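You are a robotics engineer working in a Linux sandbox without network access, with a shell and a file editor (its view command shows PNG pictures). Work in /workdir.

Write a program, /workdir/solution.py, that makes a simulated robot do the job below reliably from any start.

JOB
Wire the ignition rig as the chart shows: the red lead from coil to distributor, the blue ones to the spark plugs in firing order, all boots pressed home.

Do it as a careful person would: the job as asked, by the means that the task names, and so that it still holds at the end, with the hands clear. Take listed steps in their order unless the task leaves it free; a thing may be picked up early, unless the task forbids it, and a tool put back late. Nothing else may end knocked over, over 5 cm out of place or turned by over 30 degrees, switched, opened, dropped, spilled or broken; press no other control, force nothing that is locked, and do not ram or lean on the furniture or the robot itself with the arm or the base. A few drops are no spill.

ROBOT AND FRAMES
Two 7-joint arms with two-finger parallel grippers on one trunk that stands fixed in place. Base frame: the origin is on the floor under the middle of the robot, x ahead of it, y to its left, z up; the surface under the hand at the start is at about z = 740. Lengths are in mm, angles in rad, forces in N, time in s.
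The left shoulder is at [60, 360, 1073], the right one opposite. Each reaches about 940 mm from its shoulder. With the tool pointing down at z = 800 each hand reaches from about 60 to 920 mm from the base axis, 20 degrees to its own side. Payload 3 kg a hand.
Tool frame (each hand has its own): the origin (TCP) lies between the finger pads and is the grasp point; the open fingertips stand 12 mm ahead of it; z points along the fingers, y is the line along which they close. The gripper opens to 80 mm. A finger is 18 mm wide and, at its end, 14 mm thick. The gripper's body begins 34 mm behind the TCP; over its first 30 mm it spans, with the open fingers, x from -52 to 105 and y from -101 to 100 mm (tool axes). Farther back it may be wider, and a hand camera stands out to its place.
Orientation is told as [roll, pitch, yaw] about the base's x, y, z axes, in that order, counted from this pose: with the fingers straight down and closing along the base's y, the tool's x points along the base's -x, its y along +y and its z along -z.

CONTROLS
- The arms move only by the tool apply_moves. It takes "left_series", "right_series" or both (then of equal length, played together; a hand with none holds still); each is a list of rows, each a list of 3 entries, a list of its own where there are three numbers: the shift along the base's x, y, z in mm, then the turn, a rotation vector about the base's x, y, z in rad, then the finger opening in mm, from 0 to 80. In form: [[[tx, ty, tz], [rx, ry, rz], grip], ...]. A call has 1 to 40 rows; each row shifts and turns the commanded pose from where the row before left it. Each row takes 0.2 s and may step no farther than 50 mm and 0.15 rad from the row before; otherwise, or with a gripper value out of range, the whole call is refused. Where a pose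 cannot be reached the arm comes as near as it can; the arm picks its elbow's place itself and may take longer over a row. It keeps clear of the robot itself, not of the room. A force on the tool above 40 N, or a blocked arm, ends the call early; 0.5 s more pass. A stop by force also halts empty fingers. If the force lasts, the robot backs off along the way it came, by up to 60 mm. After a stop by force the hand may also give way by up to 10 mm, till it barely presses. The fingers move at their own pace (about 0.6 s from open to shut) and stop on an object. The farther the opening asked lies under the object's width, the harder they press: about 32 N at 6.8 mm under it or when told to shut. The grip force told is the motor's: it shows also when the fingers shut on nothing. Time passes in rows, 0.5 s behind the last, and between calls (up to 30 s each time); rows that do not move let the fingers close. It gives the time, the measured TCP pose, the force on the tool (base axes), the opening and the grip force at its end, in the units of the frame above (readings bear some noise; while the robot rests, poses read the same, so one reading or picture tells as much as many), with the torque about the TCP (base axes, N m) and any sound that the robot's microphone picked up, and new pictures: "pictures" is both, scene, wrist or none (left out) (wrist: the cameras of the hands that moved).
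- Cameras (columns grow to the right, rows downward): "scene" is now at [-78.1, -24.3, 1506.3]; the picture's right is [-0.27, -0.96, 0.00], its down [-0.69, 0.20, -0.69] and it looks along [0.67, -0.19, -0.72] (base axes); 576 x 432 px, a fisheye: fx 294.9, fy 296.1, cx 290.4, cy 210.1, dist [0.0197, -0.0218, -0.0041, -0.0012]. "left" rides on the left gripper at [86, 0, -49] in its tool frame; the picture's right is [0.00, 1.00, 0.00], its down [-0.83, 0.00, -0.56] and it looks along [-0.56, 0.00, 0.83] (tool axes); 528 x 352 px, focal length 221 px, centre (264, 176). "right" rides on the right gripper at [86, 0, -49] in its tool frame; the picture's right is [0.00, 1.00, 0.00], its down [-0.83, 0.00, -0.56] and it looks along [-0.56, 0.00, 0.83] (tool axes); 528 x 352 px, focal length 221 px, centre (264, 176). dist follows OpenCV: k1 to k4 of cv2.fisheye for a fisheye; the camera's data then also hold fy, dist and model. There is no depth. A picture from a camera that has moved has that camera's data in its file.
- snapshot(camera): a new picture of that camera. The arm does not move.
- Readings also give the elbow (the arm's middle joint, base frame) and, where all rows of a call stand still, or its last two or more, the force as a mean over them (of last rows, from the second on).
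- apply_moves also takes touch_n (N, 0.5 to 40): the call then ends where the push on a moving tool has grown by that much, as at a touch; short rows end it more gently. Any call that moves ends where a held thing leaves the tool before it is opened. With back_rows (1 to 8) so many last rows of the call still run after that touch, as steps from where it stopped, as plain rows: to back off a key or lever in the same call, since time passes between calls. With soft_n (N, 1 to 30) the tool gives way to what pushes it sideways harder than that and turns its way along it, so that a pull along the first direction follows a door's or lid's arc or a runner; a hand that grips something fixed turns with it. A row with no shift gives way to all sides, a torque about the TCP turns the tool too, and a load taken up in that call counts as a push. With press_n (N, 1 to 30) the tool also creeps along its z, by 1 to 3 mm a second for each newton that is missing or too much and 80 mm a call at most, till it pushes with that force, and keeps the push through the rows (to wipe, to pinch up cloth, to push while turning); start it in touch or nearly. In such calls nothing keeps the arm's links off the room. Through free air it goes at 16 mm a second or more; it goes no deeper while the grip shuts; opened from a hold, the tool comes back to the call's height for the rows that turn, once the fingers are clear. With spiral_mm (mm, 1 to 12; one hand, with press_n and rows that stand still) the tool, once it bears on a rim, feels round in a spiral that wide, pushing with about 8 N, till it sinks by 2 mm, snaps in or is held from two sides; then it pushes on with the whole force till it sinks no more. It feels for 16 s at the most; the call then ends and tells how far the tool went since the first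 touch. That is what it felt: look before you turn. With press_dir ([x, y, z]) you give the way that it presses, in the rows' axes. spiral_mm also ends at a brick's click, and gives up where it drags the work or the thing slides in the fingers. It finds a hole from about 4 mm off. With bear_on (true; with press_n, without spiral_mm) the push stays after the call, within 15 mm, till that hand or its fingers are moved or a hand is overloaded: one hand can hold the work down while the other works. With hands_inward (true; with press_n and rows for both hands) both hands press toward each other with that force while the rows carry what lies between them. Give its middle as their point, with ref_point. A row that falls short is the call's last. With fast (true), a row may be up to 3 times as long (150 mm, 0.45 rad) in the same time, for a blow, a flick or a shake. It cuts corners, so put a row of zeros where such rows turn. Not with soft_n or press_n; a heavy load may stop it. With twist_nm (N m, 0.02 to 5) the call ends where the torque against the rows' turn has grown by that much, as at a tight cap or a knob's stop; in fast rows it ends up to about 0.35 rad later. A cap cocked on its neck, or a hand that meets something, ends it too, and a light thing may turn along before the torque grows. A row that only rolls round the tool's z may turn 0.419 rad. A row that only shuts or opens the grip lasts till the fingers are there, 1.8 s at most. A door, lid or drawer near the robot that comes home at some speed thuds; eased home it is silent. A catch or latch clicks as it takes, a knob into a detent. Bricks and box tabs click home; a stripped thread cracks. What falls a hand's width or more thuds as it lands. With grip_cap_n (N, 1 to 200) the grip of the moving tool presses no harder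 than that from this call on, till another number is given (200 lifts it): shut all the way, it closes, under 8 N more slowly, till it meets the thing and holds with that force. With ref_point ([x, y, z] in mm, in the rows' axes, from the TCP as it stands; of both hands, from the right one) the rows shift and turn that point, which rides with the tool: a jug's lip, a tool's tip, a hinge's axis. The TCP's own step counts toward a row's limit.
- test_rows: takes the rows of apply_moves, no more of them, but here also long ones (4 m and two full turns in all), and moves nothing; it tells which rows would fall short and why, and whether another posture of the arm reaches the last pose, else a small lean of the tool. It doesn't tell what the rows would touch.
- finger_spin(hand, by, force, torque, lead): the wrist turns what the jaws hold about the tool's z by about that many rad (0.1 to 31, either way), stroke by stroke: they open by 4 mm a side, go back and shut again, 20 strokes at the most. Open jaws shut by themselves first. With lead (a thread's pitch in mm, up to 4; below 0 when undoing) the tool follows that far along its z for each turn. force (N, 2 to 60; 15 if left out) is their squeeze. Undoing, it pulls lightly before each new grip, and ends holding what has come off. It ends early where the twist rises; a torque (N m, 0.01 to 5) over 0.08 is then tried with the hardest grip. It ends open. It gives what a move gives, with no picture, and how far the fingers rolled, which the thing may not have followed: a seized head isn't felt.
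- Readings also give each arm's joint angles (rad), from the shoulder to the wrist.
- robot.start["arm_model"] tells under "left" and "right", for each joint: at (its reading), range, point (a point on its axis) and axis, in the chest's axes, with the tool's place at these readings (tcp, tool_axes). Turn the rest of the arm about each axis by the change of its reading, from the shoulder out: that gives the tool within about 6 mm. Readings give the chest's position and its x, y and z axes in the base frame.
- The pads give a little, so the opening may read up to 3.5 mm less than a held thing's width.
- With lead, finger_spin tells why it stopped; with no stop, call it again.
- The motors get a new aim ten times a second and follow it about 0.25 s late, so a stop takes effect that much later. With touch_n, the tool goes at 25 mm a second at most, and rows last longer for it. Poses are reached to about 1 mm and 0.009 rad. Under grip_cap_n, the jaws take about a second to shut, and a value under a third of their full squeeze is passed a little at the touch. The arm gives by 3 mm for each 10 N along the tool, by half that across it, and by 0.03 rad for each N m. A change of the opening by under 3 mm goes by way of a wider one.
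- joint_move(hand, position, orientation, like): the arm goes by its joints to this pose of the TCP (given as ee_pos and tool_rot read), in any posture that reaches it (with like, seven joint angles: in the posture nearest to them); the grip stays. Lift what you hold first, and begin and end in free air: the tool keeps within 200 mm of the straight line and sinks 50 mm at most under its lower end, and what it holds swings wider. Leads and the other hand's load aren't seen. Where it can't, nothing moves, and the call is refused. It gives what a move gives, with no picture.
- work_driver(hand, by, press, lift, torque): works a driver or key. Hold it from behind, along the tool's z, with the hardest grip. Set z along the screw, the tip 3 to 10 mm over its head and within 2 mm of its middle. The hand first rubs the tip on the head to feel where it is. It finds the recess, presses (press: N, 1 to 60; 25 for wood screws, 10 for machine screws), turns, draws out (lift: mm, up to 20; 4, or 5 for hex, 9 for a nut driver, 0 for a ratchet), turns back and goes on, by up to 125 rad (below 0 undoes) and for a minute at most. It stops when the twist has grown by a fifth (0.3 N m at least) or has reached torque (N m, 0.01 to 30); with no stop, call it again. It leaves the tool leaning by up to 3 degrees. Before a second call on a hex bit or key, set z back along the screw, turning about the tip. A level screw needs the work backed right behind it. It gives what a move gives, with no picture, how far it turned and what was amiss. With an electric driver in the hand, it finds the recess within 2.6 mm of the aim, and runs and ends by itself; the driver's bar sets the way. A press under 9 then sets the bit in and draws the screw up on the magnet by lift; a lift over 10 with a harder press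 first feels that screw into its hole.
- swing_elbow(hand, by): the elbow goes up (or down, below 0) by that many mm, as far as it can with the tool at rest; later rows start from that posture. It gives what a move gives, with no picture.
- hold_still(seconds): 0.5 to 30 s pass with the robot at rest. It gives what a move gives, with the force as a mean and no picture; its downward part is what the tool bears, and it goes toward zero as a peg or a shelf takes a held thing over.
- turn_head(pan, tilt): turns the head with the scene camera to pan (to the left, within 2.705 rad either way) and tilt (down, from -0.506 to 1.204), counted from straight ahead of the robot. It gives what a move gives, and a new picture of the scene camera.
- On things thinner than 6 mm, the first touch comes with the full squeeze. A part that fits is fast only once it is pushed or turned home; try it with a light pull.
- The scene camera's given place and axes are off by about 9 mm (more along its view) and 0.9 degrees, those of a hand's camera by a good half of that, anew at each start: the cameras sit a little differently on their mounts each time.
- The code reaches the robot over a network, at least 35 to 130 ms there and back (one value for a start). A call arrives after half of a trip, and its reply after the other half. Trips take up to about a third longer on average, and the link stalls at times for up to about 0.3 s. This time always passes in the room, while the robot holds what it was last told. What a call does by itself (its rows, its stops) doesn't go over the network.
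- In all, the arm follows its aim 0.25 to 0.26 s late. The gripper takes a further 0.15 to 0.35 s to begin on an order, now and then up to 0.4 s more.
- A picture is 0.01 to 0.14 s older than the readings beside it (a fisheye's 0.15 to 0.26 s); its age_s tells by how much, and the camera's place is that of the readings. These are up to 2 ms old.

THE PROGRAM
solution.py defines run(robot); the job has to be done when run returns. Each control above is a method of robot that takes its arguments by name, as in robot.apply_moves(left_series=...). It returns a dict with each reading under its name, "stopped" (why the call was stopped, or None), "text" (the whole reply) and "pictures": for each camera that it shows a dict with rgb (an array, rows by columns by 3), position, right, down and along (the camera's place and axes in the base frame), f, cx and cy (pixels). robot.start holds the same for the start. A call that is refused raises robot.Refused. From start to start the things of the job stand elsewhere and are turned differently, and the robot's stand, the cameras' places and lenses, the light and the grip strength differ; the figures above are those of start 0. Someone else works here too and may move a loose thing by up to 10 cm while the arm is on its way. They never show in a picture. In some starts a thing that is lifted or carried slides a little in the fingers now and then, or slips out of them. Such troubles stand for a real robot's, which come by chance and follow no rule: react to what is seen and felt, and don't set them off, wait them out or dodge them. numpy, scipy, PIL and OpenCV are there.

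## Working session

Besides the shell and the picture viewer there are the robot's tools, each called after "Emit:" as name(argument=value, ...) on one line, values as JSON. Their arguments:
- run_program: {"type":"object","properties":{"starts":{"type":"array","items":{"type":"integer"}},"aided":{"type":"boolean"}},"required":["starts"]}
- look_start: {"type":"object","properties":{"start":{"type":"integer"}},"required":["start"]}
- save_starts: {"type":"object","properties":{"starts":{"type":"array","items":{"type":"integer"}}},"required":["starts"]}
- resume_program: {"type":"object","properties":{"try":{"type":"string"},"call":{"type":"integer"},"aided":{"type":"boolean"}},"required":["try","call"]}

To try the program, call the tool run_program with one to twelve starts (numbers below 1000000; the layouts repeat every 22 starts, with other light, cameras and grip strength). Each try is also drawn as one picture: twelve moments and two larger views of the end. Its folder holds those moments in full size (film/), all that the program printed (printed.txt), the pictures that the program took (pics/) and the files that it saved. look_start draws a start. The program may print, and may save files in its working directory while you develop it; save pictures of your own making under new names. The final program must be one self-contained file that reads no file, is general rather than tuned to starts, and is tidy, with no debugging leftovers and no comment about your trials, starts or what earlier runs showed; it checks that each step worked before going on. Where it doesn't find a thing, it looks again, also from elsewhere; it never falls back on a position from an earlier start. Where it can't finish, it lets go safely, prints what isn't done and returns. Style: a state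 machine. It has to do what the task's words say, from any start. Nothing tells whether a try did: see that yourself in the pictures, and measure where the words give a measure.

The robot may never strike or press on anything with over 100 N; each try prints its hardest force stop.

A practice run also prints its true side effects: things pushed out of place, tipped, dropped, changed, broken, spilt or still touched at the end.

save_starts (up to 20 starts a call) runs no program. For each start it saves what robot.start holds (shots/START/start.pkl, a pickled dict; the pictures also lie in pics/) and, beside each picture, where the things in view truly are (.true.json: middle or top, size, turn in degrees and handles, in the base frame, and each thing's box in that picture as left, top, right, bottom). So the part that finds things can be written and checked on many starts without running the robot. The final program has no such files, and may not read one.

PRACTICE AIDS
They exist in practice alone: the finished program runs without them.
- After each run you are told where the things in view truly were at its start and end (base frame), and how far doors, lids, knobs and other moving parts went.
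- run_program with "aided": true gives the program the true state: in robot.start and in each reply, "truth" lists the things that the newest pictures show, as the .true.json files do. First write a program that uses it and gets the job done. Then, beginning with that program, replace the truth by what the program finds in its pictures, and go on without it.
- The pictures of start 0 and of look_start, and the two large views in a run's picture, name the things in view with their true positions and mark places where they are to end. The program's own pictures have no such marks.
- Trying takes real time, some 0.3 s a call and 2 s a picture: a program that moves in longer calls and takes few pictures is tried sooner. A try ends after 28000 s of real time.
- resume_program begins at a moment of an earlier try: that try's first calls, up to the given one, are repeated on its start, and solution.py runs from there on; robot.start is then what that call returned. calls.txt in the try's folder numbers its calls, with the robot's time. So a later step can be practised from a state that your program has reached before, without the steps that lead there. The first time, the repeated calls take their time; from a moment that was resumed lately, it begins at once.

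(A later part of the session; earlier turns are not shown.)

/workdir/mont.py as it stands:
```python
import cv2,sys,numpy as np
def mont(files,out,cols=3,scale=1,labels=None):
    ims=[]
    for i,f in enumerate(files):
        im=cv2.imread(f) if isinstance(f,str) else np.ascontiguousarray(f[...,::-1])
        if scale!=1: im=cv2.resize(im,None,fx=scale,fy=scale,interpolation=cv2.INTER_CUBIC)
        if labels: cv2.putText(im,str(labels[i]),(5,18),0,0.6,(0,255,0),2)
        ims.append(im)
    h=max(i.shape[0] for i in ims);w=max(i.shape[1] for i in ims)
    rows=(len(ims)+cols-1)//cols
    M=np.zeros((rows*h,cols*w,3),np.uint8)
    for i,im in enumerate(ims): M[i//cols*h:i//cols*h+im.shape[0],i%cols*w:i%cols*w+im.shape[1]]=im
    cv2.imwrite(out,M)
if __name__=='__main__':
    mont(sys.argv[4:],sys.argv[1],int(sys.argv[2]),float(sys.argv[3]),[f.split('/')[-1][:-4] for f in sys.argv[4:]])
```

```bash
cd /workdir && cat src/70_job.py dev_hook.py mk.sh
```

```text
# ---------------------------------------------------------------- the state machine

class State(Enum):
    FIND_RIG = auto()
    READ_CHART = auto()
    SURVEY = auto()
    CHOOSE = auto()
    GRASP = auto()
    CARRY = auto()
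    SEAT = auto()
    RELEASE = auto()
    RECOVER = auto()
    DONE = auto()


class Job:
    """Looks at the whole table, does the next errand, and so on until the rig is wired."""

    MOST_SETBACKS, MOST_ERRANDS = 25, 45
    # Places over the table, in the rig's frame, from which it is surveyed: the usual ones, then two more sets.
    OUTLOOKS = [{"left": [(-30, 70), (-290, 190), (-40, 330), (-290, 450), (-10, 560), (-200, 670)],
                 "right": [(-250, 30), (-30, -70), (-260, -250)]},
                {"left": [(-170, 20), (-20, 200), (-220, 350), (-130, 520)], "right": [(-150, -130), (-40, -340)]},
                {"left": [(-300, 80), (-150, 230), (-20, 450)], "right": [(-90, 60), (-300, -110), (-170, -380)]}]

    def __init__(self, robot):
        self.link = Link(robot)
        self.arms = {name: Arm(self.link, name) for name in SIDE}
        self.head = balls(robot.start["pictures"]["scene"]["position"] + 110 * unit(grid(*[(-1, -0.3, 0.3, 1)] * 3)), 0)
        self.rig = self.scene = self.errand = self.held = None
        self.wiring = {"coil": "centre"}  # the tower for each other post, in the order of the work
        self.seated, self.leads = set(), []
        self.tried, self.misses, self.furthest = Counter(), [], (-1, 0)
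        self.setbacks = self.errands = 0

    def run(self):
        state = State.FIND_RIG
        while state is not State.DONE and self.setbacks < self.MOST_SETBACKS + 3:
            try:
                state = getattr(self, state.name.lower())()
            except Setback as setback:
                print("%s: %s" % (state.name.lower(), setback))
                self.setbacks += 1
                state = State.RECOVER
        undone = ["%s to the %s tower" % pair for pair in self.wiring.items() if not self.seated.issuperset(pair)]
        if len(self.wiring) == 1:
            undone.append("the blue leads")
        print("Not done: " + "; ".join(undone) if undone else "All five leads are wired and pressed home.")

    # -- helpers

    def obstacles(self, arm, carried=None):
        parts = [self.head] + [other.balls() for other in self.arms.values() if arm and other is not arm]
        if self.rig is None:
            return Obstacles(parts, Rig.WALL)
        soft = [lead.balls() for lead in self.leads if carried not in (lead.boot, lead.far_boot)]
        return Obstacles(parts + [self.rig.balls], self.rig.frame.p[1] + Rig.WALL, soft)

    def tour(self, hand, sights):
        """One hand's views for those of the sights (eye, target, roll) that it can get to."""
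        arm, views = self.arms[hand], []
        obstacles = self.obstacles(arm)
        if arm.opening < 80:
            arm.grip(80)
        for eye, target, roll in sights:
            try:
                views.append(arm.look(np.array(eye, float), np.array(target, float), obstacles, roll))
            except Setback as setback:
                print("view left out: %s" % setback)
        arm.swing_to(arm.rest, obstacles)
        return views

    def doubt(self, boot, far_boot):
        """How badly it fits with what has been done and seen so far that two boots belong to one lead."""
        if far_boot.post:
            partner = next(name for name, tower in self.wiring.items() if tower == far_boot.post)
            return -100 if boot.post == partner else 100 if boot.post else 10
        for lead in self.leads:
            if boot.post and lead.boot.post == boot.post:
                return min(norm(far_boot.middle - lead.far_boot.middle) / 5, 8)
        return 100 if boot is far_boot else 0

    def make_out_leads(self, guess):
        """The leads in the newest survey; with `guess`, also those of which one boot is hidden."""
        scene, rig, leads = self.scene, self.rig, []
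        seated = [rig.posts[name].seated() for name in sorted(self.seated)]
        found = scene.loose_boots(rig, seated)
        for colour, count in (("red", 1), ("blue", 4)):
            mine = [boot for boot in seated if (boot.post in ("coil", "centre")) == (colour == "red")]
            boots = [boot for boot, cable in found if cable == colour]
            boots = [boot for boot in mine if len(boots + mine) <= 2 * count or scene.cable_at(boot)[1] > 0.25] + boots
            near = [boot for boot in boots if (boot.mould is ORANGE if colour == "blue" else boot.post != "centre")]
            far = [boot for boot in boots if boot.mould is BLACK and boot.post != "coil"]
            pairs = sorted(scene.pair_up(colour, near, far, rig.floor, self.doubt), key=lambda pair: pair[1])
            sure = [lead for lead, cost in pairs[:count] if cost < (45 if guess else 22)]
            for boot in boots if guess else ():
                ends = [end for lead in sure for end in (lead.boot, lead.far_boot)]
                lone = all(norm(boot.middle - end.middle) > (1 if end.seen else 40) for end in ends)
                if lone and len(sure) < count and boot.post not in Rig.TOWERS:
                    sure.append(scene.follow(colour, boot, rig.floor))
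            leads += sure
        return leads

    def options(self):
        """The errands that would get on with the job, in groups, each group with a cost of its own."""
        errands = Errands(self.rig, self.leads, self.obstacles(None), self.misses)
        name = next(name for name in ("coil", "centre", "plug 2", "plug 4", "plug 3", "plug 1", *self.wiring.values())
                    if name not in self.seated)
        groups = [] if name in Rig.TOWERS else self.options_for_loose_leads(errands, name)
        for lead in self.leads:
            x, y, z = self.rig.frame.local(lead.far_boot.middle)
            if lead.boot.post and not lead.far_boot.post and (lead.far_boot.seen or z < 80):
                if self.wiring[lead.boot.post] == name:
                    groups += [(0, errands.to_tower(lead.reversed(), name)), (9, errands.to_free_spot(lead.reversed()))]
                elif name in Rig.PLUGS and x > -190 and y > 90:  # it has sprung back in front of the plugs
                    groups.append((-5, errands.to_free_spot(lead.reversed())))
        return groups

    def options_for_loose_leads(self, errands, name):
        """Clears the ground in front of the plugs, but for one lead that can be taken first, and then plugs a lead in."""
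        loose = [lead.reversed() if lead.colour == "red" and lead.curl > 0 else lead for lead in self.leads if not lead.posts]
        blue = sorted((lead for lead in loose if lead.colour == "blue"), key=lambda lead: lead.boot.middle[1])
        in_the_way = [lead for lead in blue if errands.intrusion(lead.balls()[:, :3]) > 0]
        self.note_progress(len(in_the_way))
        first = [lead for lead in in_the_way if lead.tidy and self.rig.frame.local(lead.boot.middle)[1] > 130
                 and errands.crowding(Hold.on_boot(lead, BOOT_GRIPS[0])) < 3][-1:]
        to_clear = in_the_way if in_the_way != first else []
        groups = [(0.5 * rank + 1.5 * lead.tidy, lead, errands.to_side(lead)) for rank, lead in enumerate(to_clear)]
        if len(to_clear) == 1 and to_clear[0].curl > 0 and not to_clear[0].crossed:
            groups.append((0, to_clear[0], errands.turn_over(to_clear[0])))
        ready = [lead for lead in loose if lead not in blue] if name == "coil" else first or blue
        for rank, lead in enumerate(ready):
            cost = 0.5 * rank + 16 * bool(to_clear)
            groups.append((cost + 6, lead, errands.to_side(lead)))
            if lead.curl < 0:
                groups.append((cost + 15 * lead.crossed, lead, errands.to_plug(lead, name)))
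            elif not lead.crossed:
                groups.append((cost + 2, lead, errands.turn_over(lead)))
        burden = {lead: {other: lies_on(other.balls(), lead.balls()) for other in loose if other is not lead} for lead in loose}
        groups += [(5, other, errands.to_side(other)) for lead in to_clear + ready
                   for other, sure in burden[lead].items() if sure > 0.4 and other not in to_clear]
        return [(cost + 7 * max(burden[lead].values(), default=0), group) for cost, lead, group in groups]

    def note_progress(self, in_the_way):
        """Kinds of errand that were tried cost more, until the job has got further than ever."""
        if (len(self.seated), -in_the_way) > self.furthest:
            self.furthest = len(self.seated), -in_the_way
            self.tried.clear()

    def check_grip(self, arm):
        hold = self.errand.hold
        size = 2 * (CABLE_RADIUS if hold.back else hold.lead.boot.mould.radius)
        if not size - 2.5 < arm.width < size + 2.5:
            raise Setback("the fingers stand %.1f mm apart, not %.0f" % (arm.width, size))

    def let_go(self, arm):
        """Opens a hand and draws it out from under the leads that may lie over it."""
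        pose = arm.pose
        if arm.opening == 0:
            arm.grip(arm.width + 7)
            arm.shift(-25 * pose.R[:, 2], 3)
        away = 35 * UP - 95 * across(pose.R[:, 2], UP)
        if self.rig and norm(pose.p - self.rig.posts["centre"].tip) < 90:
            away += 0.7 * (10 - self.rig.frame.local(pose.p)[0]) * self.rig.ahead
        arm.withdraw(away, self.obstacles(arm))

    # -- states

    def find_rig(self):
        self.rig = None
        for arm in sorted(self.arms.values(), key=lambda arm: -arm.side * arm.pose.p[1]):
            arm.swing_to(arm.rest, self.obstacles(arm))
        y = (-110, 60, -280)[self.setbacks % 3]
        views = [view for hand, side in SIDE.items() for view in self.tour(
            hand, [((560, y + side * aside, TABLE + 430), (660, y, TABLE + 50), 0) for aside in (170, 30)])]
        place, clear = Scene(views).distributor()
        if clear < 0.4:
            raise Setback("the distributor is not in sight")
        self.rig = Rig(Pose(place, np.eye(3)))
        self.arms["right"].rest[0] = Arm.REST[0] - 0.55 * ramp(-place[1], 40, 210)  # room for the left arm
        sights = [((-10, 10, 290), (0, 0), 1.6), ((-70, 30, 290), (-60, 40), 1.2), ((0, 80, 290), (0, 0), 0.6),
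                  ((-20, 20, 290), (-70, 10), 0), ((-50, 40, 300), (0, 0), -0.9), ((-90, 40, 470), (0, -30), 0),
                  ((-40, 130, 450), (-80, -20), 0.9)]
        for hand, side in SIDE.items():
            views += self.tour(hand, [(place + np.multiply(eye, (1, side, 1)), place + (x, side * y, Rig.TOWER_HEIGHT), roll)
                                      for eye, (x, y), roll in sights])
        for arm in self.arms.values():
            arm.camera.balance(views, place + grid(range(-330, -60, 10), range(-400, 500, 10), [0]))
        corners = place + grid((-40, 40), (-40, 40), [Rig.TOWER_HEIGHT])
        frame, misfit = calibrate([view for view in views if sample(view.unhidden, view.pixels(corners)).all()],
                                  self.rig.frame)
        if misfit > 0.8:
            raise Setback("the towers do not show clearly")
        self.rig = Rig(frame)
        return State.READ_CHART

    def read_chart(self):
        self.wiring.update({"plug 1": "near left", "plug 3": "far left", "plug 4": "far right", "plug 2": "near right"})
        return State.SURVEY

    def survey(self):
        views, world = [], self.rig.frame.world
        for outlooks in self.OUTLOOKS:
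            for hand, places in outlooks.items():
                near_only = not views and self.seated.issuperset(Rig.PLUGS)
                sights = [([x, y, 420], [0.3 * x - 105, y - 90 * SIDE[hand], 0]) for x, y in places if y < 400 or not near_only]
                if "centre" in self.seated and outlooks is self.OUTLOOKS[0]:
                    sights.insert(0, ([0, 200 * SIDE[hand], 300], [-20, 0, 120]))
                views += self.tour(hand, [(world(eye), world(target), 0) for eye, target in sights])
            self.scene = Scene(views)
            leads = self.make_out_leads(guess=outlooks is not self.OUTLOOKS[0])
            if len(leads) == 5:
                self.seated = set().union(*(lead.posts for lead in leads))
                break
        self.leads = leads
        return State.DONE if len(self.seated) == len(self.rig.posts) else State.CHOOSE

    def choose(self):
        """Finds the cheapest errand that an arm can do. A group is worked out, and an errand planned, in its turn."""
        if self.errands >= self.MOST_ERRANDS:
            return State.DONE
        obstacles = {hand: self.obstacles(arm) for hand, arm in self.arms.items()}
        count, planned = itertools.count(), Counter()
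        queue = sorted((cost, next(count), group) for cost, group in self.options())
        while queue:
            cost, _, entry = heapq.heappop(queue)
            if not isinstance(entry, Errand):
                for errand in entry:
                    heapq.heappush(queue, (cost + errand.cost + 2.5 * self.tried[errand.kind], next(count), errand))
            elif entry.routes:
                self.errand = entry
                self.tried[entry.kind] += 1
                self.errands += 1
                return State.GRASP
            elif planned[entry.hand, id(entry.hold)] < 4:
                planned[entry.hand, id(entry.hold)] += 1
                arm = self.arms[entry.hand]
                entry.routes = arm.plan(entry.approach() + entry.legs, entry.hold.opening, obstacles[arm.name], from_here=False)
                if entry.routes:
                    cramped = 6 * max(0.3 - arm.joints.leeway(np.vstack(entry.routes)).min(), 0)
                    heapq.heappush(queue, (cost + cramped, next(count), entry))
        raise Setback("no hand can take the next lead; %d leads are in sight" % len(self.leads))

    def grasp(self):
        arm, hold = self.arms[self.errand.hand], self.errand.hold
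        lead, views = hold.lead, []
        obstacles = self.obstacles(arm, lead.boot)
        self.misses.append(hold.pose.p)
        arm.grip(hold.opening)
        arm.swing_to(self.errand.routes[0][0], obstacles)
        for route in self.errand.routes[:2]:
            arm.follow(route, obstacles)
            views.append(arm.picture())
        pose, self.held = hold.pose, None
        if hold.back:
            near = lead.path[norm(lead.path - pose.p) < 30]
            if Scene(views[1:]).support(lead.colour, near).mean() < 0.5:
                raise Setback("the cable is no longer where it was")
        else:
            boot, _ = Scene(self.scene.views + views * 2).fit(lead.boot, 2.0)
            if Scene(views[1:]).contrast(boot.mould, boot.mouth[None], boot.axis[None])[0] < 0.25:
                raise Setback("the boot is no longer where it was")
            pose = Hold.on_boot(replace(lead, boot=boot), hold.grip).pose
        arm.place(pose.shifted(UP * 20))
        arm.place(pose)
        if norm(arm.reading("force")) > 18:
            raise Setback("a finger has come down on something")
        arm.grip(0)
        self.check_grip(arm)
        self.misses.pop()
        if not hold.back:
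            pose = arm.pose
            self.held = Boot(boot.mould, pose.local(boot.mouth) * [1, 0, 1], unit(boot.axis @ pose.R * [1, 0, 1]))
        return State.CARRY

    def carry(self):
        arm, (way, *laying) = self.arms[self.errand.hand], self.errand.routes[2:]
        obstacles = self.obstacles(arm, self.errand.hold.lead.boot)
        arm.follow(way, obstacles, stride=700 if laying else 110)
        self.check_grip(arm)
        if laying:
            self.link.call("hold_still", seconds=3.0)  # the hanging lead stops swinging
            arm.follow(laying[0], obstacles, stride=75)
            self.check_grip(arm)
        return State.SEAT if self.errand.post else State.RELEASE

    def seat(self):
        """Presses the boot on till it snaps. The cable may have tilted it in the fingers, so several tilts are tried."""
        arm, post = self.arms[self.errand.hand], self.errand.post
        pinch, planned = self.held.behind_mouth(post.mould.hold), self.errand.legs[-1][-1].R
        for tilt in (0.05, 0.17, -0.1) if post.name in Rig.TOWERS else (0, -0.1, 0.15):
            tilted = turn([0, tilt * self.errand.hold.grip.facing, 0])
            mouth, R = pinch + tilted @ (self.held.mouth - pinch), planned @ tilted.T
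            if self.obstacles(arm).hand_gap(Pose(post.seated().mouth - R @ mouth, R), arm.width) < 2:
                R = planned
            goal = Pose(post.tip - R @ mouth, R)
            arm.place(goal.shifted(-3 * post.axis))
            reply = arm.shift([0, 0, 0], 5, press_n=22, press_dir=post.axis.tolist(), spiral_mm=5)
            if "snap" in str(reply.get("heard")):
                self.seated.add(post.name)
                self.note_progress(0)
                return State.RELEASE
            arm.shift(((goal.p - arm.pose.p) @ post.axis - 10) * post.axis, 5)
            self.check_grip(arm)
        raise Setback("the boot does not go home on the %s" % post.name)

    def release(self):
        self.let_go(self.arms[self.errand.hand])
        self.errand = None
        return State.SURVEY

    def recover(self):
        """Takes what a hand still holds back the way it came, lays it down and clears the hands."""
        errand, self.errand = self.errand, None
        if errand:
            arm, hold = self.arms[errand.hand], errand.hold
            if arm.opening == 0 and arm.width > 3 and arm.pose.p[2] > hold.pose.p[2] + 15:
                if norm(arm.pose.p - hold.pose.p) > 60:
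                    arm.retrace(np.vstack(errand.routes[2:]), self.obstacles(arm, hold.lead.boot))
                arm.place(hold.pose.shifted(UP * 8))
        for arm in self.arms.values():
            self.let_go(arm)
        if self.setbacks >= self.MOST_SETBACKS:
            return State.DONE
        return State.SURVEY if len(self.wiring) > 1 else State.FIND_RIG


def run(robot):
    Job(robot).run()


# ---- practice instrumentation
import pickle,time
np.set_printoptions(precision=1,suppress=True,linewidth=200)
def run(robot):
    global print
    lines=[];say=print;print=lambda *a:lines.append(' '.join(map(str,a)))
    Job.MOST_SETBACKS,Job.MOST_ERRANDS=LIMITS
    J=Job(robot);out=[];ev=[];tag=['find_rig'];T=[None];n=[0];t0=time.time()
    rel=lambda p:(np.array(p)-J.rig.frame.p).round().astype(int).tolist()
    def true_near(p,col):
        c=[t for t in T[0] or [] if col in t['name'] and 'boot' in t['name']]
        return min(c,key=lambda t:norm(np.array(t['centre'])-p)) if c else None
    call=Link.call
    def call2(self,control,**k):
        n[0]+=1
        try: r=call(self,control,**k)
        except Setback:
            if 'like' in k: print('     #%d refused'%n[0],J.arms[k['hand']].q.round(2).tolist(),np.round(k['like'],2).tolist(),np.round(k['position']))
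            raise
        if 'press_n' in k and 'snap' not in str(r.get('heard')): print('     #%d spiral'%n[0],[l for l in r['text'].split('\n') if 'went' in l or 'stopped' in l])
        if control=='snapshot': T[0]=r.get('truth')
        if r.get('heard') not in (None,'','snap') or r.get('stopped') and 'press_n' not in k: print('     #%d %s heard=%s stopped=%s'%(n[0],control,r.get('heard'),str(r.get('stopped'))[:70] if 'press_n' not in k else ''))
        for h in SIDE:
            if control!='snapshot' and norm(np.array(r[h+'_force']))>5: print('     #%d force'%n[0],h,r[h+'_force'],rel(r[h+'_ee_pos']) if J.rig else '')
        return r
    Link.call=call2
    pic=Arm.picture
    def pic2(self):
        v=pic(self);out.append((tag[0],self.name,v.tool.p,v.tool.R,v.width,cv2.imencode('.png',v.rgb)[1],T[0]));return v
    Arm.picture=pic2
    def inhand(label):
        e=J.errand;a=J.arms[e.hand];tag[0]='%s%d'%(label,J.errands);a.picture()
        if J.held:
            ev.append((label,len(out)-1,J.held.mould.colour,J.held.mouth,J.held.axis))
            t=true_near(a.pose.p,J.held.mould.colour)
            if t and (norm(a.pose.local(t['centre'])-J.held.middle)>2 or abs(t['tilt']-np.degrees(np.arccos(abs(a.pose.R@J.held.axis)[2])))>4.5): print('    %s w %.1f true-held %s tilt %d vs %.0f'%(label,a.width,a.pose.local(t['centre'])-J.held.middle,t['tilt'],np.degrees(np.arccos(abs(a.pose.R@J.held.axis)[2]))))
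    def wrap(name):
        f=getattr(Job,name)
        def g(self):
            tag[0]='%s%d'%(name,self.errands);c=time.process_time();k=len(out)
            if name=='survey': ev.append(('state',n[0],set(self.seated),{},self.errands))
            at=n[0];r=f(self);c=time.process_time()-c
            if name=='find_rig': print('rig',self.rig.frame.p,np.degrees(rotvec(self.rig.frame.R)[2]).round(2))
            if name=='survey':
                print('  S%d #%d t%.0f views %d cpu %.0f'%(self.errands,at,self.link.readings['time_s'],len(out)-k,c),' | '.join(l.colour[0]+' '+'-'.join(b.post or '?'*(not b.seen)+'%d,%d,%d@%.0f'%(*rel(b.middle),np.degrees(np.arctan2(b.axis[1],b.axis[0]))) for b in (l.boot,l.far_boot))+('' if l.posts else 'X'*int(l.crossed))+'RL'[int(l.curl>0)] for l in self.leads if len(l.posts)<2))
                ev.append(('leads',self.errands,[(l.colour,l.path,[(b.mould.colour,b.mouth,b.axis,b.post) for b in(l.boot,l.far_boot)]) for l in self.leads]))
                TT=[t for o in out[k:] for t in o[6] or [] if 'boot' in t['name']]
                off={n_:min(norm(np.array(t['centre'])-self.rig.posts[n_].seated().middle) for t in TT) for n_ in self.seated} if TT else {}
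                if any(v>2 for v in off.values()): print('    OFF',{a:round(float(v),1) for a,v in off.items() if v>2})
                if STOP(self): return State.DONE
            if name=='choose' and r is State.GRASP:
                e=self.errand;print('E%d %s %s %s grip %.2f back %d cost %.1f from %s to %s cpu %.0f'%(self.errands,e.kind,e.post.name if e.post else '',e.hand,e.hold.grip.lean*e.hold.grip.facing,e.hold.back,e.cost,rel(e.hold.pose.p),rel(e.legs[-1][-1].p),c))
            if name=='grasp' and T[0]: inhand('gripped')
            if name=='carry' and T[0]: inhand('carried')
            return r
        setattr(Job,name,g)
    for s in State:
        if s is not State.DONE: wrap(s.name.lower())
    try:
        if RESUME:
            R=pickle.loads(RESUME);J.rig=Rig(Pose(*R['frame']));J.wiring=R['wiring'];_,n[0],J.seated,J.last_seen,J.errands=R['state']
            for h,a in J.arms.items(): a.camera.mount=Pose(*R['cams'][h][:2]);a.camera.white=R['cams'][h][2];a.opening=50.
            Job.find_rig=lambda self:State.SURVEY
        J.run()
    finally:
        print('sim %.0f real %.0f cpu %.0f setbacks %d errands %d'%(J.link.readings['time_s'],time.time()-t0,time.process_time(),J.setbacks,J.errands))
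        open('log.txt','w').write('\n'.join(lines)+'\n');say('\n'.join(l[:100] for l in lines[-2:]))
        if J.rig: pickle.dump(dict(views=out,ev=ev,frame=(J.rig.frame.p,J.rig.frame.R),wiring=J.wiring,start=dict(robot.start),cams={h:(a.camera.mount.p,a.camera.mount.R,a.camera.white) for h,a in J.arms.items()}),open('log.pkl','wb'))
RESUME=None
LIMITS=8,23
STOP=lambda J:False
cat src/*.py dev_hook.py > solution.py; [ -n "$1" ] && echo "$1" >> solution.py; python3 -m py_compile solution.py
```

```bash
cd /workdir && cat src/40_view.py src/45_scene.py
```

```text
# ---------------------------------------------------------------- pictures

def blur(image, sigma):
    return cv2.GaussianBlur(image, (0, 0), sigma)


def sample(image, pixels):
    """The image's values at an array of (column, row); zero outside."""
    flat = np.float32(pixels).reshape(-1, 2)
    padded = np.pad(flat, ((0, -len(flat) % 512), (0, 0))).reshape(-1, 512, 2)
    values = cv2.remap(image, padded, None, cv2.INTER_LINEAR).reshape(-1, *image.shape[2:])
    return values[:len(flat)].reshape(pixels.shape[:-1] + image.shape[2:])


class Camera:
    """A hand's camera: its lens, its place on the tool and the colour in which it sees the table."""

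    def __init__(self, picture, tool):
        self.f, self.centre = picture["f"], np.array([picture["cx"], picture["cy"]]) - 0.5
        axes = np.column_stack([picture["right"], picture["down"], picture["along"]])
        self.mount = Pose(tool.local(picture["position"]), turn(rotvec(tool.R.T @ axes)))
        self.white = np.array([150.0, 138.0, 121.0])

    def aimed(self, eye, target, down):
        """The tool's pose for a picture from `eye`."""
        along = unit(target - eye)
        down = unit(across(down, along))
        R = np.column_stack([np.cross(down, along), down, along]) @ self.mount.R.T
        return Pose(eye - R @ self.mount.p, R)

    def balance(self, views, table_points):
        """Learns the table's colour from this camera's views of it."""
        colours = []
        for view in views:
            if view.camera is self:
                pixels = view.pixels(table_points)
                colours.append(sample(np.float32(view.rgb), pixels)[sample(view.unhidden, pixels) == 1])
        self.white = np.median(np.vstack(colours), 0)


class View:
    """A picture of a hand's camera, with the pose and opening of that hand."""

    def __init__(self, camera, tool, width, rgb):
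        self.camera, self.tool, self.width, self.rgb = camera, tool, width, np.asarray(rgb)

    @property
    def eye(self):
        return Pose(self.tool.world(self.camera.mount.p), self.tool.R @ self.camera.mount.R)

    def pixels(self, points):
        seen = self.eye.local(points)
        return self.camera.centre + self.camera.f * seen[..., :2] / np.maximum(seen[..., 2:], 1)

    def scale(self, point):
        """Pixels to the millimetre at a point."""
        return self.camera.f / self.eye.local(point)[2]

    @cached_property
    def unhidden(self):
        """Where the fingers do not cover the picture."""
        mask = np.ones(self.rgb.shape[:2], np.float32)
        for side in (1, -1):
            finger = [[x, side * (self.width / 2 + y), z] for x in (-11, 11)
                      for y, z in ((-2, 13), (17, 13), (-2, -11), (42, -34), (12, -34))]
            cv2.fillConvexPoly(mask, cv2.convexHull(np.int32(self.pixels(self.tool.world(finger)))), 0)
        return mask

    @cached_property
    def maps(self):
        """How much each pixel looks like each of the job's colours, from 0 to 1."""
        rgb = blur(np.float32(self.rgb), 0.6) * np.float32(140 / self.camera.white) + 4
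        warm, cool = np.log(rgb[..., 0] / rgb[..., 1]), np.log(rgb[..., 2] / rgb[..., 1])
        light = rgb.max(2)
        reach = int(45 * self.camera.f / max(self.eye.p[2] - TABLE, 100))
        around = cv2.morphologyEx(blur(rgb[..., 1], 1.5), cv2.MORPH_CLOSE, np.ones((reach, reach), np.uint8))
        neutral = ramp(np.maximum(np.abs(warm), np.abs(cool - 0.1)), 0.3, 0.17)
        return {"blue": ramp(cool, 0.17, 0.6),
                "red": ramp(warm + 3 * np.minimum(cool, 0), 0.2, 0.8),
                "orange": ramp(warm, 0.25, 0.45) * ramp(-cool - 0.45 * warm, 0.0, 0.14),
                "brown": ramp(warm, 0.3, 0.5) * ramp(-cool, 0.5, 0.4),
                "black": ramp(light / around + warm - cool, 0.58, 0.28) * neutral}


def spot_tower_tips(view, tips):
    """Where a picture shows the brass tips that are expected at these points."""
    rgb = np.float32(view.rgb)
    brass = (rgb[..., 1] - rgb[..., 2]) / (blur(rgb[..., 1], 6) + 25)
    size = 2.2 * view.scale(tips[0])
    spots = blur(brass, size / 1.3) - blur(brass, size * 1.3)
    tried = view.pixels(tips) + grid(range(-25, 26), range(-25, 26))[:, None]
    pattern = tried[np.sort(sample(spots, tried), 1)[:, :3].sum(1).argmax()]
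    fine = np.arange(-3, 3.01, 0.5)
    tried = pattern[:, None] + grid(fine, fine)
    values = sample(spots, tried)
    peak = values.max(1, keepdims=True)
    weights = np.maximum(values - 0.8 * peak, 1e-9)
    return (weights[..., None] * tried).sum(1) / weights.sum(1, keepdims=True)


def calibrate(views, frame):
    """Fits the cameras' mounts and the rig's frame to the tower tips; gives the frame and the misfit in pixels."""
    cameras = list({id(view.camera): view.camera for view in views}.values())
    mounts = [camera.mount for camera in cameras]
    tips = np.array([[*at, Rig.TOWER_HEIGHT] for at in Rig.TOWERS.values()])
    spread = np.r_[20, 20, 1, 0.2, ([5] * 3 + [0.01] * 3) * len(cameras)]

    def apply(x):
        x = x * spread
        for camera, mount, change in zip(cameras, mounts, x[4:].reshape(-1, 6)):
            camera.mount = Pose(mount.p + change[:3], turn(change[3:]) @ mount.R)
        return Pose(frame.p + x[:3], turn(UP * x[3]) @ frame.R)

    def misfit(x):
        points = apply(x).world(tips)
        return np.array([view.pixels(points) for view in views]) - spotted

    x = np.zeros(len(spread))
    for _ in range(2):
        spotted = np.array([spot_tower_tips(view, apply(x).world(tips)) for view in views])
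        x = least_squares(lambda x: np.r_[misfit(x).ravel(), 0.1 * x], x, loss="soft_l1", f_scale=0.3).x
    return apply(x), np.median(norm(misfit(x)))


# ---------------------------------------------------------------- finding boots and cables

def outline(mould, mouths, axes, eye, grown):
    """Points on the outlines, as seen from `eye`, of boots that are larger all round by `grown`."""
    mouths, axes = mouths[:, None], axes[:, None]
    sideways = unit(np.cross(axes, mouths - eye))
    outward = np.cross(sideways, axes) * -np.sign(np.sum(axes * (mouths - eye), -1, keepdims=True))
    back = np.linspace(2, mould.length - 2, 9)[:, None]
    radius = np.interp(back, [mould.length - 9, mould.length], [mould.radius, 4.9]) + grown
    angle = np.linspace(0.5, np.pi - 0.5, 6)[:, None]
    rim = np.cos(angle) * sideways + np.sin(angle) * outward
    return np.concatenate([mouths - back * axes + radius * sideways, mouths - back * axes - radius * sideways,
                           mouths + grown * axes + (mould.radius + grown / 2) * rim,
                           mouths - (mould.length + grown) * axes - 4.9 * rim[:, 1:-1]], 1)


def climb(score, spread, rounds=10):
    """The change, of about this spread, that scores best; score(changes, progress) rates many at once."""
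    random, best, spread = np.random.default_rng(0), np.zeros(len(spread)), np.diag(np.square(spread, dtype=float))
    for step in range(rounds):
        tried = random.multivariate_normal(best, spread, 200)
        elite = tried[np.argsort(score(tried, step / (rounds - 1)))[-25:]]
        best, spread = elite.mean(0), 0.2 * spread + 0.8 * (elite - best).T @ (elite - best) / len(elite)
    return best, float(score(best[None], 1)[0])


class Scene:
    """What several views show together."""

    STEP = 6.0
    BENDS = np.vstack([[0, 0]] + [size * level(a)[:2] for size, count in ((0.07, 6), (0.18, 8), (0.36, 8))
                                  for a in np.arange(count) * 2 * np.pi / count + size])

    def __init__(self, views):
        self.views = views

    def support(self, colour, points):
        """The share of the views that show this colour at each point."""
        total, count = 0, 0
        for view in self.views:
            pixels = np.float32(view.pixels(points))
            seen = sample(view.unhidden, pixels)
            total, count = total + seen * sample(view.maps[colour], pixels), count + seen
        return total / np.maximum(count, min(len(self.views), 2))

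    def contrast(self, mould, mouths, axes, blurred=0.0):
        """How sharply the views show the outlines of these boots, from 0 to 1."""
        total, count = 0, 1e-6
        for view in self.views:
            scale = max(view.scale(mouths[0]), 0.1)
            inner, outer = (view.pixels(outline(mould, mouths, axes, view.eye.p, way * max(1.5 / scale, 4 * blurred)))
                            for way in (-1, 1))
            image, seen = view.maps[mould.colour], scale * sample(view.unhidden, outer.mean(0))
            total, count = total + (sample(image, inner) - sample(image, outer)) @ seen, count + seen.sum()
        return total / count

    def fit(self, guess, spread=3.0):
        """The boot that fits the views best near a guess, and how well."""
        mould = guess.mould

        def changed(x):
            axes = unit(guess.axis + across(x[:, 3:], guess.axis))
            return guess.middle + x[:, :3] + axes * mould.length / 2, axes

        def score(x, progress):
            mouths, axes = changed(x)
            lowest = mouths[:, 2] - np.maximum(axes[:, 2], 0) * (mould.length - 9) - mould.radius
            unlikely = np.interp(lowest - TABLE, (-20, 0, 10), (0.6, 0, 0.04)) + 0.15 * np.abs(axes[:, 2])
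            return self.contrast(mould, mouths, axes, 1 - progress) - unlikely

        x, quality = climb(score, [spread] * 3 + [0.15] * 3, 12)
        mouths, axes = changed(x[None])
        return Boot(mould, mouths[0], axes[0]), quality

    def cable_at(self, boot):
        """The colour of a boot's cable, and how clearly it shows."""
        behind = np.arange(5, 26, 5)
        around = np.multiply.outer(1.5 + behind / 10, across(grid(*[(-1, 0, 1)] * 3), boot.axis))
        points = boot.behind_mouth(boot.mould.length + behind)[:, None] + around
        return max(((colour, self.support(colour, points).max(1).mean())
                    for colour in (("blue", "red") if boot.mould is BLACK else ("blue",))), key=lambda option: option[1])

    def boot_near(self, guess):
        """The boot near a guess, either way round, with the colour of its cable; None where there is none."""
        found = []
        for way in (guess, Boot(guess.mould, guess.tail, -guess.axis)):
            if way is guess or self.cable_at(way)[1] > 0.25:
                boot, quality = self.fit(way)
                colour, clear = self.cable_at(boot)
                if quality > 0.25 and clear > 0.3:
                    found.append((quality + 0.3 * clear, (boot, colour)))
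        return max(found, key=lambda option: option[0], default=(0, None))[1]

    def distributor(self):
        """The place on the table under the brown cap, and how clearly it shows."""
        xs, ys = np.arange(400, 950, 3), np.arange(-550, 350, 3)
        cells = grid(xs, ys, [TABLE + 85])
        brown = self.support("brown", cells).reshape(len(xs), len(ys))
        radius = 3 * np.hypot(*np.mgrid[-22:23, -22:23])
        disc, ring = radius < 38, (radius > 52) & (radius < 66)
        scores = cv2.filter2D(brown, -1, disc / disc.sum() - ring / ring.sum())
        return cells[scores.argmax()] - 85 * UP, scores.max()

    def loose_boots(self, rig, seated):
        """All boots that lie on the table or on other leads, each with the colour of its cable."""
        cells = rig.frame.world(np.vstack([grid(range(-420, 130, 3), range(-560, 710, 3), (9, 20)),
                                           grid(range(-200, -35, 3), range(-160, 320, 3), (38, 55))]))
        cells = cells[rig.tree.query(cells, distance_upper_bound=12)[0] > 11]
        axes = np.array([level(a) for a in np.arange(24) * np.pi / 12])
        found = []
        for mould, least in ((ORANGE, 0.4), (BLACK, 0.6)):
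            middles = cells[self.support(mould.colour, cells) > least]
            half = mould.length / 2

            def along(colour, offsets):
                points = middles[:, None, None] + np.array(offsets)[:, None] * axes[:, None]
                return self.support(colour, points).mean(2)

            if not len(middles):
                continue
            cable = np.maximum(*(along(colour, [-half - 6, -half - 12]) for colour in ("blue", "red")))
            scores = along(mould.colour, np.linspace(4 - half, half - 4, 5)) ** 2 * np.minimum(cable, 0.4 + cable / 5)
            while scores.max() > least / 4:
                i, j = np.unravel_index(scores.argmax(), scores.shape)
                seen = self.boot_near(Boot(mould, middles[i] + half * axes[j], axes[j]))
                scores[norm(middles - middles[i]) < 12] = 0
                known = seated + [other for other, _ in found]
                if seen and all(norm(seen[0].middle - other.middle) > 13 for other in known):
                    found.append(seen)
                    scores[cdist(middles[:, :2], seen[0].balls()[:, :2]).min(1) < 12] = 0
        return found

    def pair_up(self, colour, boots, far_boots, floor, doubt):
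        """The leads that join these boots, each with its cost; doubt(boot, far_boot) adds to a pair's cost."""
        if not boots or not far_boots:
            return []
        halves = {boot: self.trace(colour, boot, LEAD_LENGTH / 2, floor) for boot in {*boots, *far_boots}}
        joins = [[join(halves[a], halves[b]) for b in far_boots] for a in boots]
        costs = np.array([[min(cost, 60) + doubt(a, b) for b, (cost, _) in zip(far_boots, row)]
                          for a, row in zip(boots, joins)])
        return [(Lead(colour, boots[i], far_boots[j], self.centred(colour, joins[i][j][1])), costs[i, j])
                for i, j in zip(*linear_sum_assignment(costs))]

    def centred(self, colour, path):
        """A traced path, moved into the middle of its cable."""
        ways = unit(np.gradient(path, axis=0))
        sideways = unit(np.cross(ways, [0.01, 0.02, 1]))
        offsets = grid(range(-4, 5), range(-10, 11)) @ np.stack([sideways, np.cross(ways, sideways)], 1)
        weights = self.support(colour, path[:, None] + offsets)[..., None] ** 6 + 1e-4
        return path + gaussian_filter1d((weights * offsets).sum(1) / weights.sum(1), 1, axis=0)

    def follow(self, colour, boot, floor):
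        """The lead that begins at a boot, with its far boot put where the cable ends near the table."""
        mould = ORANGE if colour == "blue" and boot.mould is BLACK else BLACK
        paths, costs = self.trace(colour, boot, LEAD_LENGTH - mould.length, floor)
        path = paths[(costs + np.maximum(paths[:, -1, 2] - TABLE - 60, 0)).argmin()]
        axis = unit(path[-1] - path[-4])
        lead = Lead(colour, boot, Boot(mould, path[-1] + mould.length * axis, axis, seen=False), path)
        return lead.reversed() if mould is ORANGE else lead

    def trace(self, colour, boot, length, floor):
        """Ways that a boot's cable may take, to this length from the mouth: their points and what each costs."""
        points, ways, costs = boot.tail[None], -boot.axis[None], np.zeros(1)
        paths = points[:, None]
        for _ in range(round((length - boot.mould.length) / self.STEP)):
            first = unit(np.cross(ways, [0.01, 0.02, 1]))
            ways = unit(ways[:, None] + self.BENDS @ np.stack([first, np.cross(ways, first)], 1))
            points = points[:, None] + self.STEP * ways
            sunk = np.maximum(floor(points) + CABLE_RADIUS - 1 - points[..., 2], 0)
            costs = costs[:, None] + 2 * (1 - self.support(colour, points)) ** 2 + 4 * (self.BENDS ** 2).sum(1) + 0.3 * sunk
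            points, ways, costs = points.reshape(-1, 3), ways.reshape(-1, 3), costs.ravel()
            keep = np.argsort(costs)
            keep = keep[costs[keep] < costs.min() + 12]
            keep = keep[first_in_cells(points[keep] + 10 * ways[keep], 2.5)]
            keep = np.union1d(keep[:150], keep[first_in_cells(points[keep] + 10 * ways[keep], 6)[:250]])
            points, ways, costs = points[keep], ways[keep], costs[keep]
            paths = np.concatenate([paths[keep // len(self.BENDS)], points[:, None]], 1)
        return paths, costs - costs.min()


def first_in_cells(points, size):
    """The index of the first point in each cube of this size, in order."""
    return np.sort(np.unique(np.round(points / size) @ [1, 1e3, 1e6], return_index=True)[1])


def join(half, other):
    """The cost and the points of the best cable made of two traced halves."""
    (a, a_costs), (b, b_costs) = half, other
    a_ways, b_ways = unit(a[:, -1] - a[:, -2])[:, None], unit(b[:, -2] - b[:, -1])
    apart = b[:, -1] - a[:, -1, None]
    aside = norm(across(apart, unit(a_ways + b_ways)))
    costs = a_costs[:, None] + b_costs + (norm(apart) / 12) ** 2 + (aside / 4) ** 2 + 4 * norm(a_ways - b_ways) ** 2
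    i, j = np.unravel_index(costs.argmin(), costs.shape)
    return costs[i, j], np.vstack([a[i, :-1], (a[i, -1] + b[j, -1]) / 2, b[j, -2::-1]])
```

```bash
cd /workdir && cat lib.py t3.py t4.py ed.py
```

```text
import glob,pickle,time,sys
exec(''.join(open(f).read() for f in sorted(glob.glob('/workdir/src/*.py'))))
from mont import mont
np.set_printoptions(precision=2,suppress=True,linewidth=200)
def tool_of(r,h): return Pose(np.array(r[h+'_ee_pos'],float),Rotation.from_euler('xyz',r[h+'_tool_rot']).as_matrix()@Arm.FLIP)
def load(run):
    d=pickle.load(open(glob.glob('/workdir/runs/%s*/data.pkl'%run)[0],'rb'));s=d['start']
    d['cams']={h:Camera(s['pictures'][h],tool_of(s,h)) for h in SIDE}
    d['V']=[]
    for tag,h,p,R,w,rgb in d['views']:
        v=View(d['cams'][h],Pose(p,R),w,rgb);v.tag=tag;v.hand=h;d['V'].append(v)
    return d
def crop(im,c,r,s):
    M=np.array([[s,0,(r-c[0])*s],[0,s,(r-c[1])*s]],float)
    return cv2.warpAffine(im,M,(int(2*r*s),int(2*r*s)),flags=cv2.INTER_CUBIC)
def prep(run):
    d=load(run);inv=lambda v:(np.abs(v.pixels(d['cap']+[0,0,118])-[264,125])<[230,105]).all()
    F,m=calibrate([v for v in d['V'] if v.tag in('cal','find','post','survey') and inv(v)],Pose(d['cap'],np.eye(3)))
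    d['rig']=Rig(F);print(F.p,m)
    for h,c in d['cams'].items():
        P=F.world(grid(range(-330,-60,10),range(-400,500,10),[0]))
        c.white=np.median(np.vstack([sample(np.float32(v.rgb),v.pixels(P))[sample(v.unhidden,v.pixels(P))==1] for v in d['V'][:28] if v.hand==h]),0)
    return d
def cmp(b,T,C):
    t=min((t for t in T if 'boot' in t['name']),key=lambda t:norm(np.array(t['centre'])-b.middle))
    y=np.degrees(np.arctan2(b.axis[1],b.axis[0]))
    return '%s %s err %s yaw %.0f err %.1f tilt %.0f/%d'%(b.mould.colour[:3],(b.middle-C).round(),(b.middle-t['centre']).round(1),y,(y-t['yaw'])%180-90,np.degrees(np.arcsin(b.axis[2])),90-t['tilt'])
COL=[(255,255,0),(0,255,0),(255,0,255),(0,255,255),(255,255,255),(255,128,0)]
def draw(v,paths,s=1.5):
    im=cv2.resize(v.rgb,None,fx=s,fy=s)
    for p,c in zip(paths,COL*3): cv2.polylines(im,[np.int32(((v.pixels(p)+.5)*s-.5)*16)],False,c,1,cv2.LINE_AA,4)
    return im
def plan_view(paths,C,s=1.0,y0=450,y1=-350):
    im=np.full((int(500*s),int((y0-y1)*s),3),30,np.uint8)
    for x in range(-400,100,100): im[int((80-x)*s)]=70;cv2.putText(im,str(x),(0,int((80-x)*s)),0,.35,(200,200,200))
    for y in range((y1//100+1)*100,y0,100): im[:,int((y0-y)*s)]=70;cv2.putText(im,str(y),(int((y0-y)*s),10),0,.35,(200,200,200))
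    for p,c in zip(paths,COL*3):
        p=p-C;q=np.int32(np.column_stack([y0-p[:,1],80-p[:,0]])*s);cv2.polylines(im,[q],False,c,1,cv2.LINE_AA)
        for k in range(5,len(p),11): cv2.putText(im,'%d'%p[k,2],tuple(q[k].tolist()),0,.35,c)
    return im
class FakeRobot:
    class Refused(Exception): pass
    def __init__(s,start): s.start=start
def fakejob(start,rig):
    J=Job(FakeRobot(start));J.rig=rig;J.wiring.update({"plug 1": "near left", "plug 3": "far left", "plug 4": "far right", "plug 2": "near right"});r=J.link.readings=dict(start)
    for h,a in J.arms.items():
        P=a.joints.pose(a.REST);r[h+'_joint angles']=a.REST;r[h+'_ee_pos']=P.p;r[h+'_tool_rot']=Rotation.from_matrix(P.R@a.FLIP).as_euler('xyz')
    return J
def tell(J):
    e=J.errand;rel=lambda p:(p-J.rig.frame.p).round()
    print(e.kind,e.post.name if e.post else '',e.hand,e.hold.grip.lean*e.hold.grip.facing,e.hold.back,round(e.cost,1),rel(e.hold.pose.p),rel(e.legs[-1][-1].p))
def log(run):
    d=pickle.load(open(sorted(glob.glob('/workdir/runs/%s/log.pkl'%run))[-1],'rb'));s=d['start']
    if 'arm_model' not in s or 'left' not in s['pictures']: s=d['start']=pickle.load(open('/workdir/shots/0/start.pkl','rb'))
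    C={h:Camera(s['pictures'][h],tool_of(s,h)) for h in SIDE}
    for h,c in C.items(): c.mount=Pose(*d['cams'][h][:2]);c.white=d['cams'][h][2]
    d['V']=[];d['rig']=Rig(Pose(*d['frame']));d['C']=d['frame'][0]
    for tag,h,p,R,w,png,T in d['views']:
        v=View(C[h],Pose(p,R),w,cv2.imdecode(png,1));v.tag=tag;v.hand=h;v.T=T;d['V'].append(v)
    M={'black':BLACK,'orange':ORANGE}
    d['L']={e[1]:[Lead(c,*[Boot(M[b[0]],*b[1:]) for b in B],p) for c,p,B in e[2]] for e in d['ev'] if e[0]=='leads'}
    d['S']={e[4]:e for e in d['ev'] if e[0]=='state'}
    d['tag']=lambda t:[v for v in d['V'] if v.tag==t]
    return d
def job_at(d,k):
    J=fakejob(d['start'],d['rig']);J.scene=Scene(d['tag']('survey%d'%k));_,_,J.seated,J.last_seen,J.errands=d['S'][k];J.leads=d['L'].get(k,[]);return J
def full(l): return np.vstack([l.boot.mouth,l.path,l.far_boot.mouth])
import os
if os.path.exists('/workdir/v/a.png'): os.remove('/workdir/v/a.png')
def moved(leads,by):
    mb=lambda b:Boot(b.mould,b.mouth+by,b.axis,b.post)
    return [Lead(l.colour,mb(l.boot),mb(l.far_boot),l.path+by) for l in leads]
CAPS=[(607,-109),(607,-59),(657,-209),(657,-9),(707,-159),(707,-9),(757,-209),(757,-109)]
from lib import *
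def xf(l,A,B):
    f=lambda p:B.world(A.local(p))
    mb=lambda b:Boot(b.mould,f(b.mouth),B.R@A.R.T@b.axis,b.post)
    return Lead(l.colour,mb(l.boot),mb(l.far_boot),f(l.path))
ref=log('020_start4');P={l.boot.post:l for l in ref['L'][15]}
for s,cap in zip(sys.argv[1].split(','),eval(sys.argv[2])):
    d=log('020_start'+s);C=np.array([*cap,740.]) if cap else d['C'];print('==',s,C)
    J=fakejob(d['start'],Rig(Pose(C,np.eye(3))));J.leads=moved(d['L'][0],C-d['C'])
    q=Arm.REST.copy();q[0]-=0.55*ramp(-C[1],40,210);a=J.arms['right'];Pz=a.joints.pose(q);r=J.link.readings;r['right_joint angles']=q;r['right_ee_pos']=Pz.p;r['right_tool_rot']=Rotation.from_matrix(Pz.R@a.FLIP).as_euler('xyz')
    while 'plug 1' not in J.seated and J.errands<13:
        t=time.time()
        try: J.choose()
        except Setback as x: print(x);break
        e=J.errand;h=e.hold;D=e.legs[-1][-1];rel=lambda p:(p-C).round()[:2]
        old=next(l for l in J.leads if h.lead.boot in (l.boot,l.far_boot))
        if e.post: new=moved([P[e.post.name]],C-ref['C'])[0];J.seated|=new.posts;J.note_progress(0)
        else: new=xf(old,h.pose,D.at_height(h.pose.p[2]))
        print(e.kind,e.post.name if e.post else '',e.hand,h.lean,h.back,'cost %.1f'%e.cost,old.colour,'X'*int(old.crossed),rel(old.boot.middle),'->',rel(new.boot.middle),round(np.degrees(np.arctan2(*new.boot.axis[1::-1]))),'leeway %.2f t %.0f'%(J.arms[e.hand].joints.leeway(np.vstack(J.routes)).min(),time.time()-t))
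        if not e.post and old.crossed:
            T=ref['L'][0][3];T=Lead(old.colour,Boot(old.boot.mould,T.boot.mouth,T.boot.axis),T.far_boot,T.path)
            fr=lambda l:Pose((l.boot.middle+l.far_boot.middle)/2,grip_axes(unit(across(l.boot.axis+l.far_boot.axis,UP)),UP,0))
            B=fr(new);B.R=B.R*[1,-old.curl,1];new=xf(T,fr(T),B)
        J.leads[J.leads.index(old)]=new
from lib import *
# perception + first choice on the first surveys of logged runs
for f in sorted(glob.glob('runs/%s'%sys.argv[1])):
    d=log(f[5:]);J=job_at(d,0);V=J.scene.views;J.leads=[]
    for n in (9,15):
        J.scene=Scene(V[:n]);L=J.make_out_leads(n>9)
        if len(L)==5: break
    J.leads=L;print(f[5:],n,' '.join(l.colour[0]+'%d'%(l.boot.middle-d['C'])[1]+'RL'[int(l.curl>0)]+('X%.1f/%.1f'%(l.pinned,l.reversed().pinned) if l.crossed else '')+'?'*(not(l.boot.seen and l.far_boot.seen)) for l in L),end=' -> ')
    t=time.time();J.choose();print('%.0fs'%(time.time()-t),end=' ');tell(J)
def sub(f,*pairs):
    import glob
    f=glob.glob('src/%s*'%f)[0] if f.isdigit() else f
    s=open(f).read()
    for p in pairs:
        assert p[0] in s,(f,p[0])
        if len(p)==2: s=s.replace(*p)
        else:
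            i=s.index(p[0]);j=s.index(p[1],i) if p[1] else len(s);s=s[:i]+p[2]+s[j:]
    open(f,'w').write(s)
```

```bash
cd /workdir && sh mk.sh "LIMITS=8,24"
```

```text
(no output)
```

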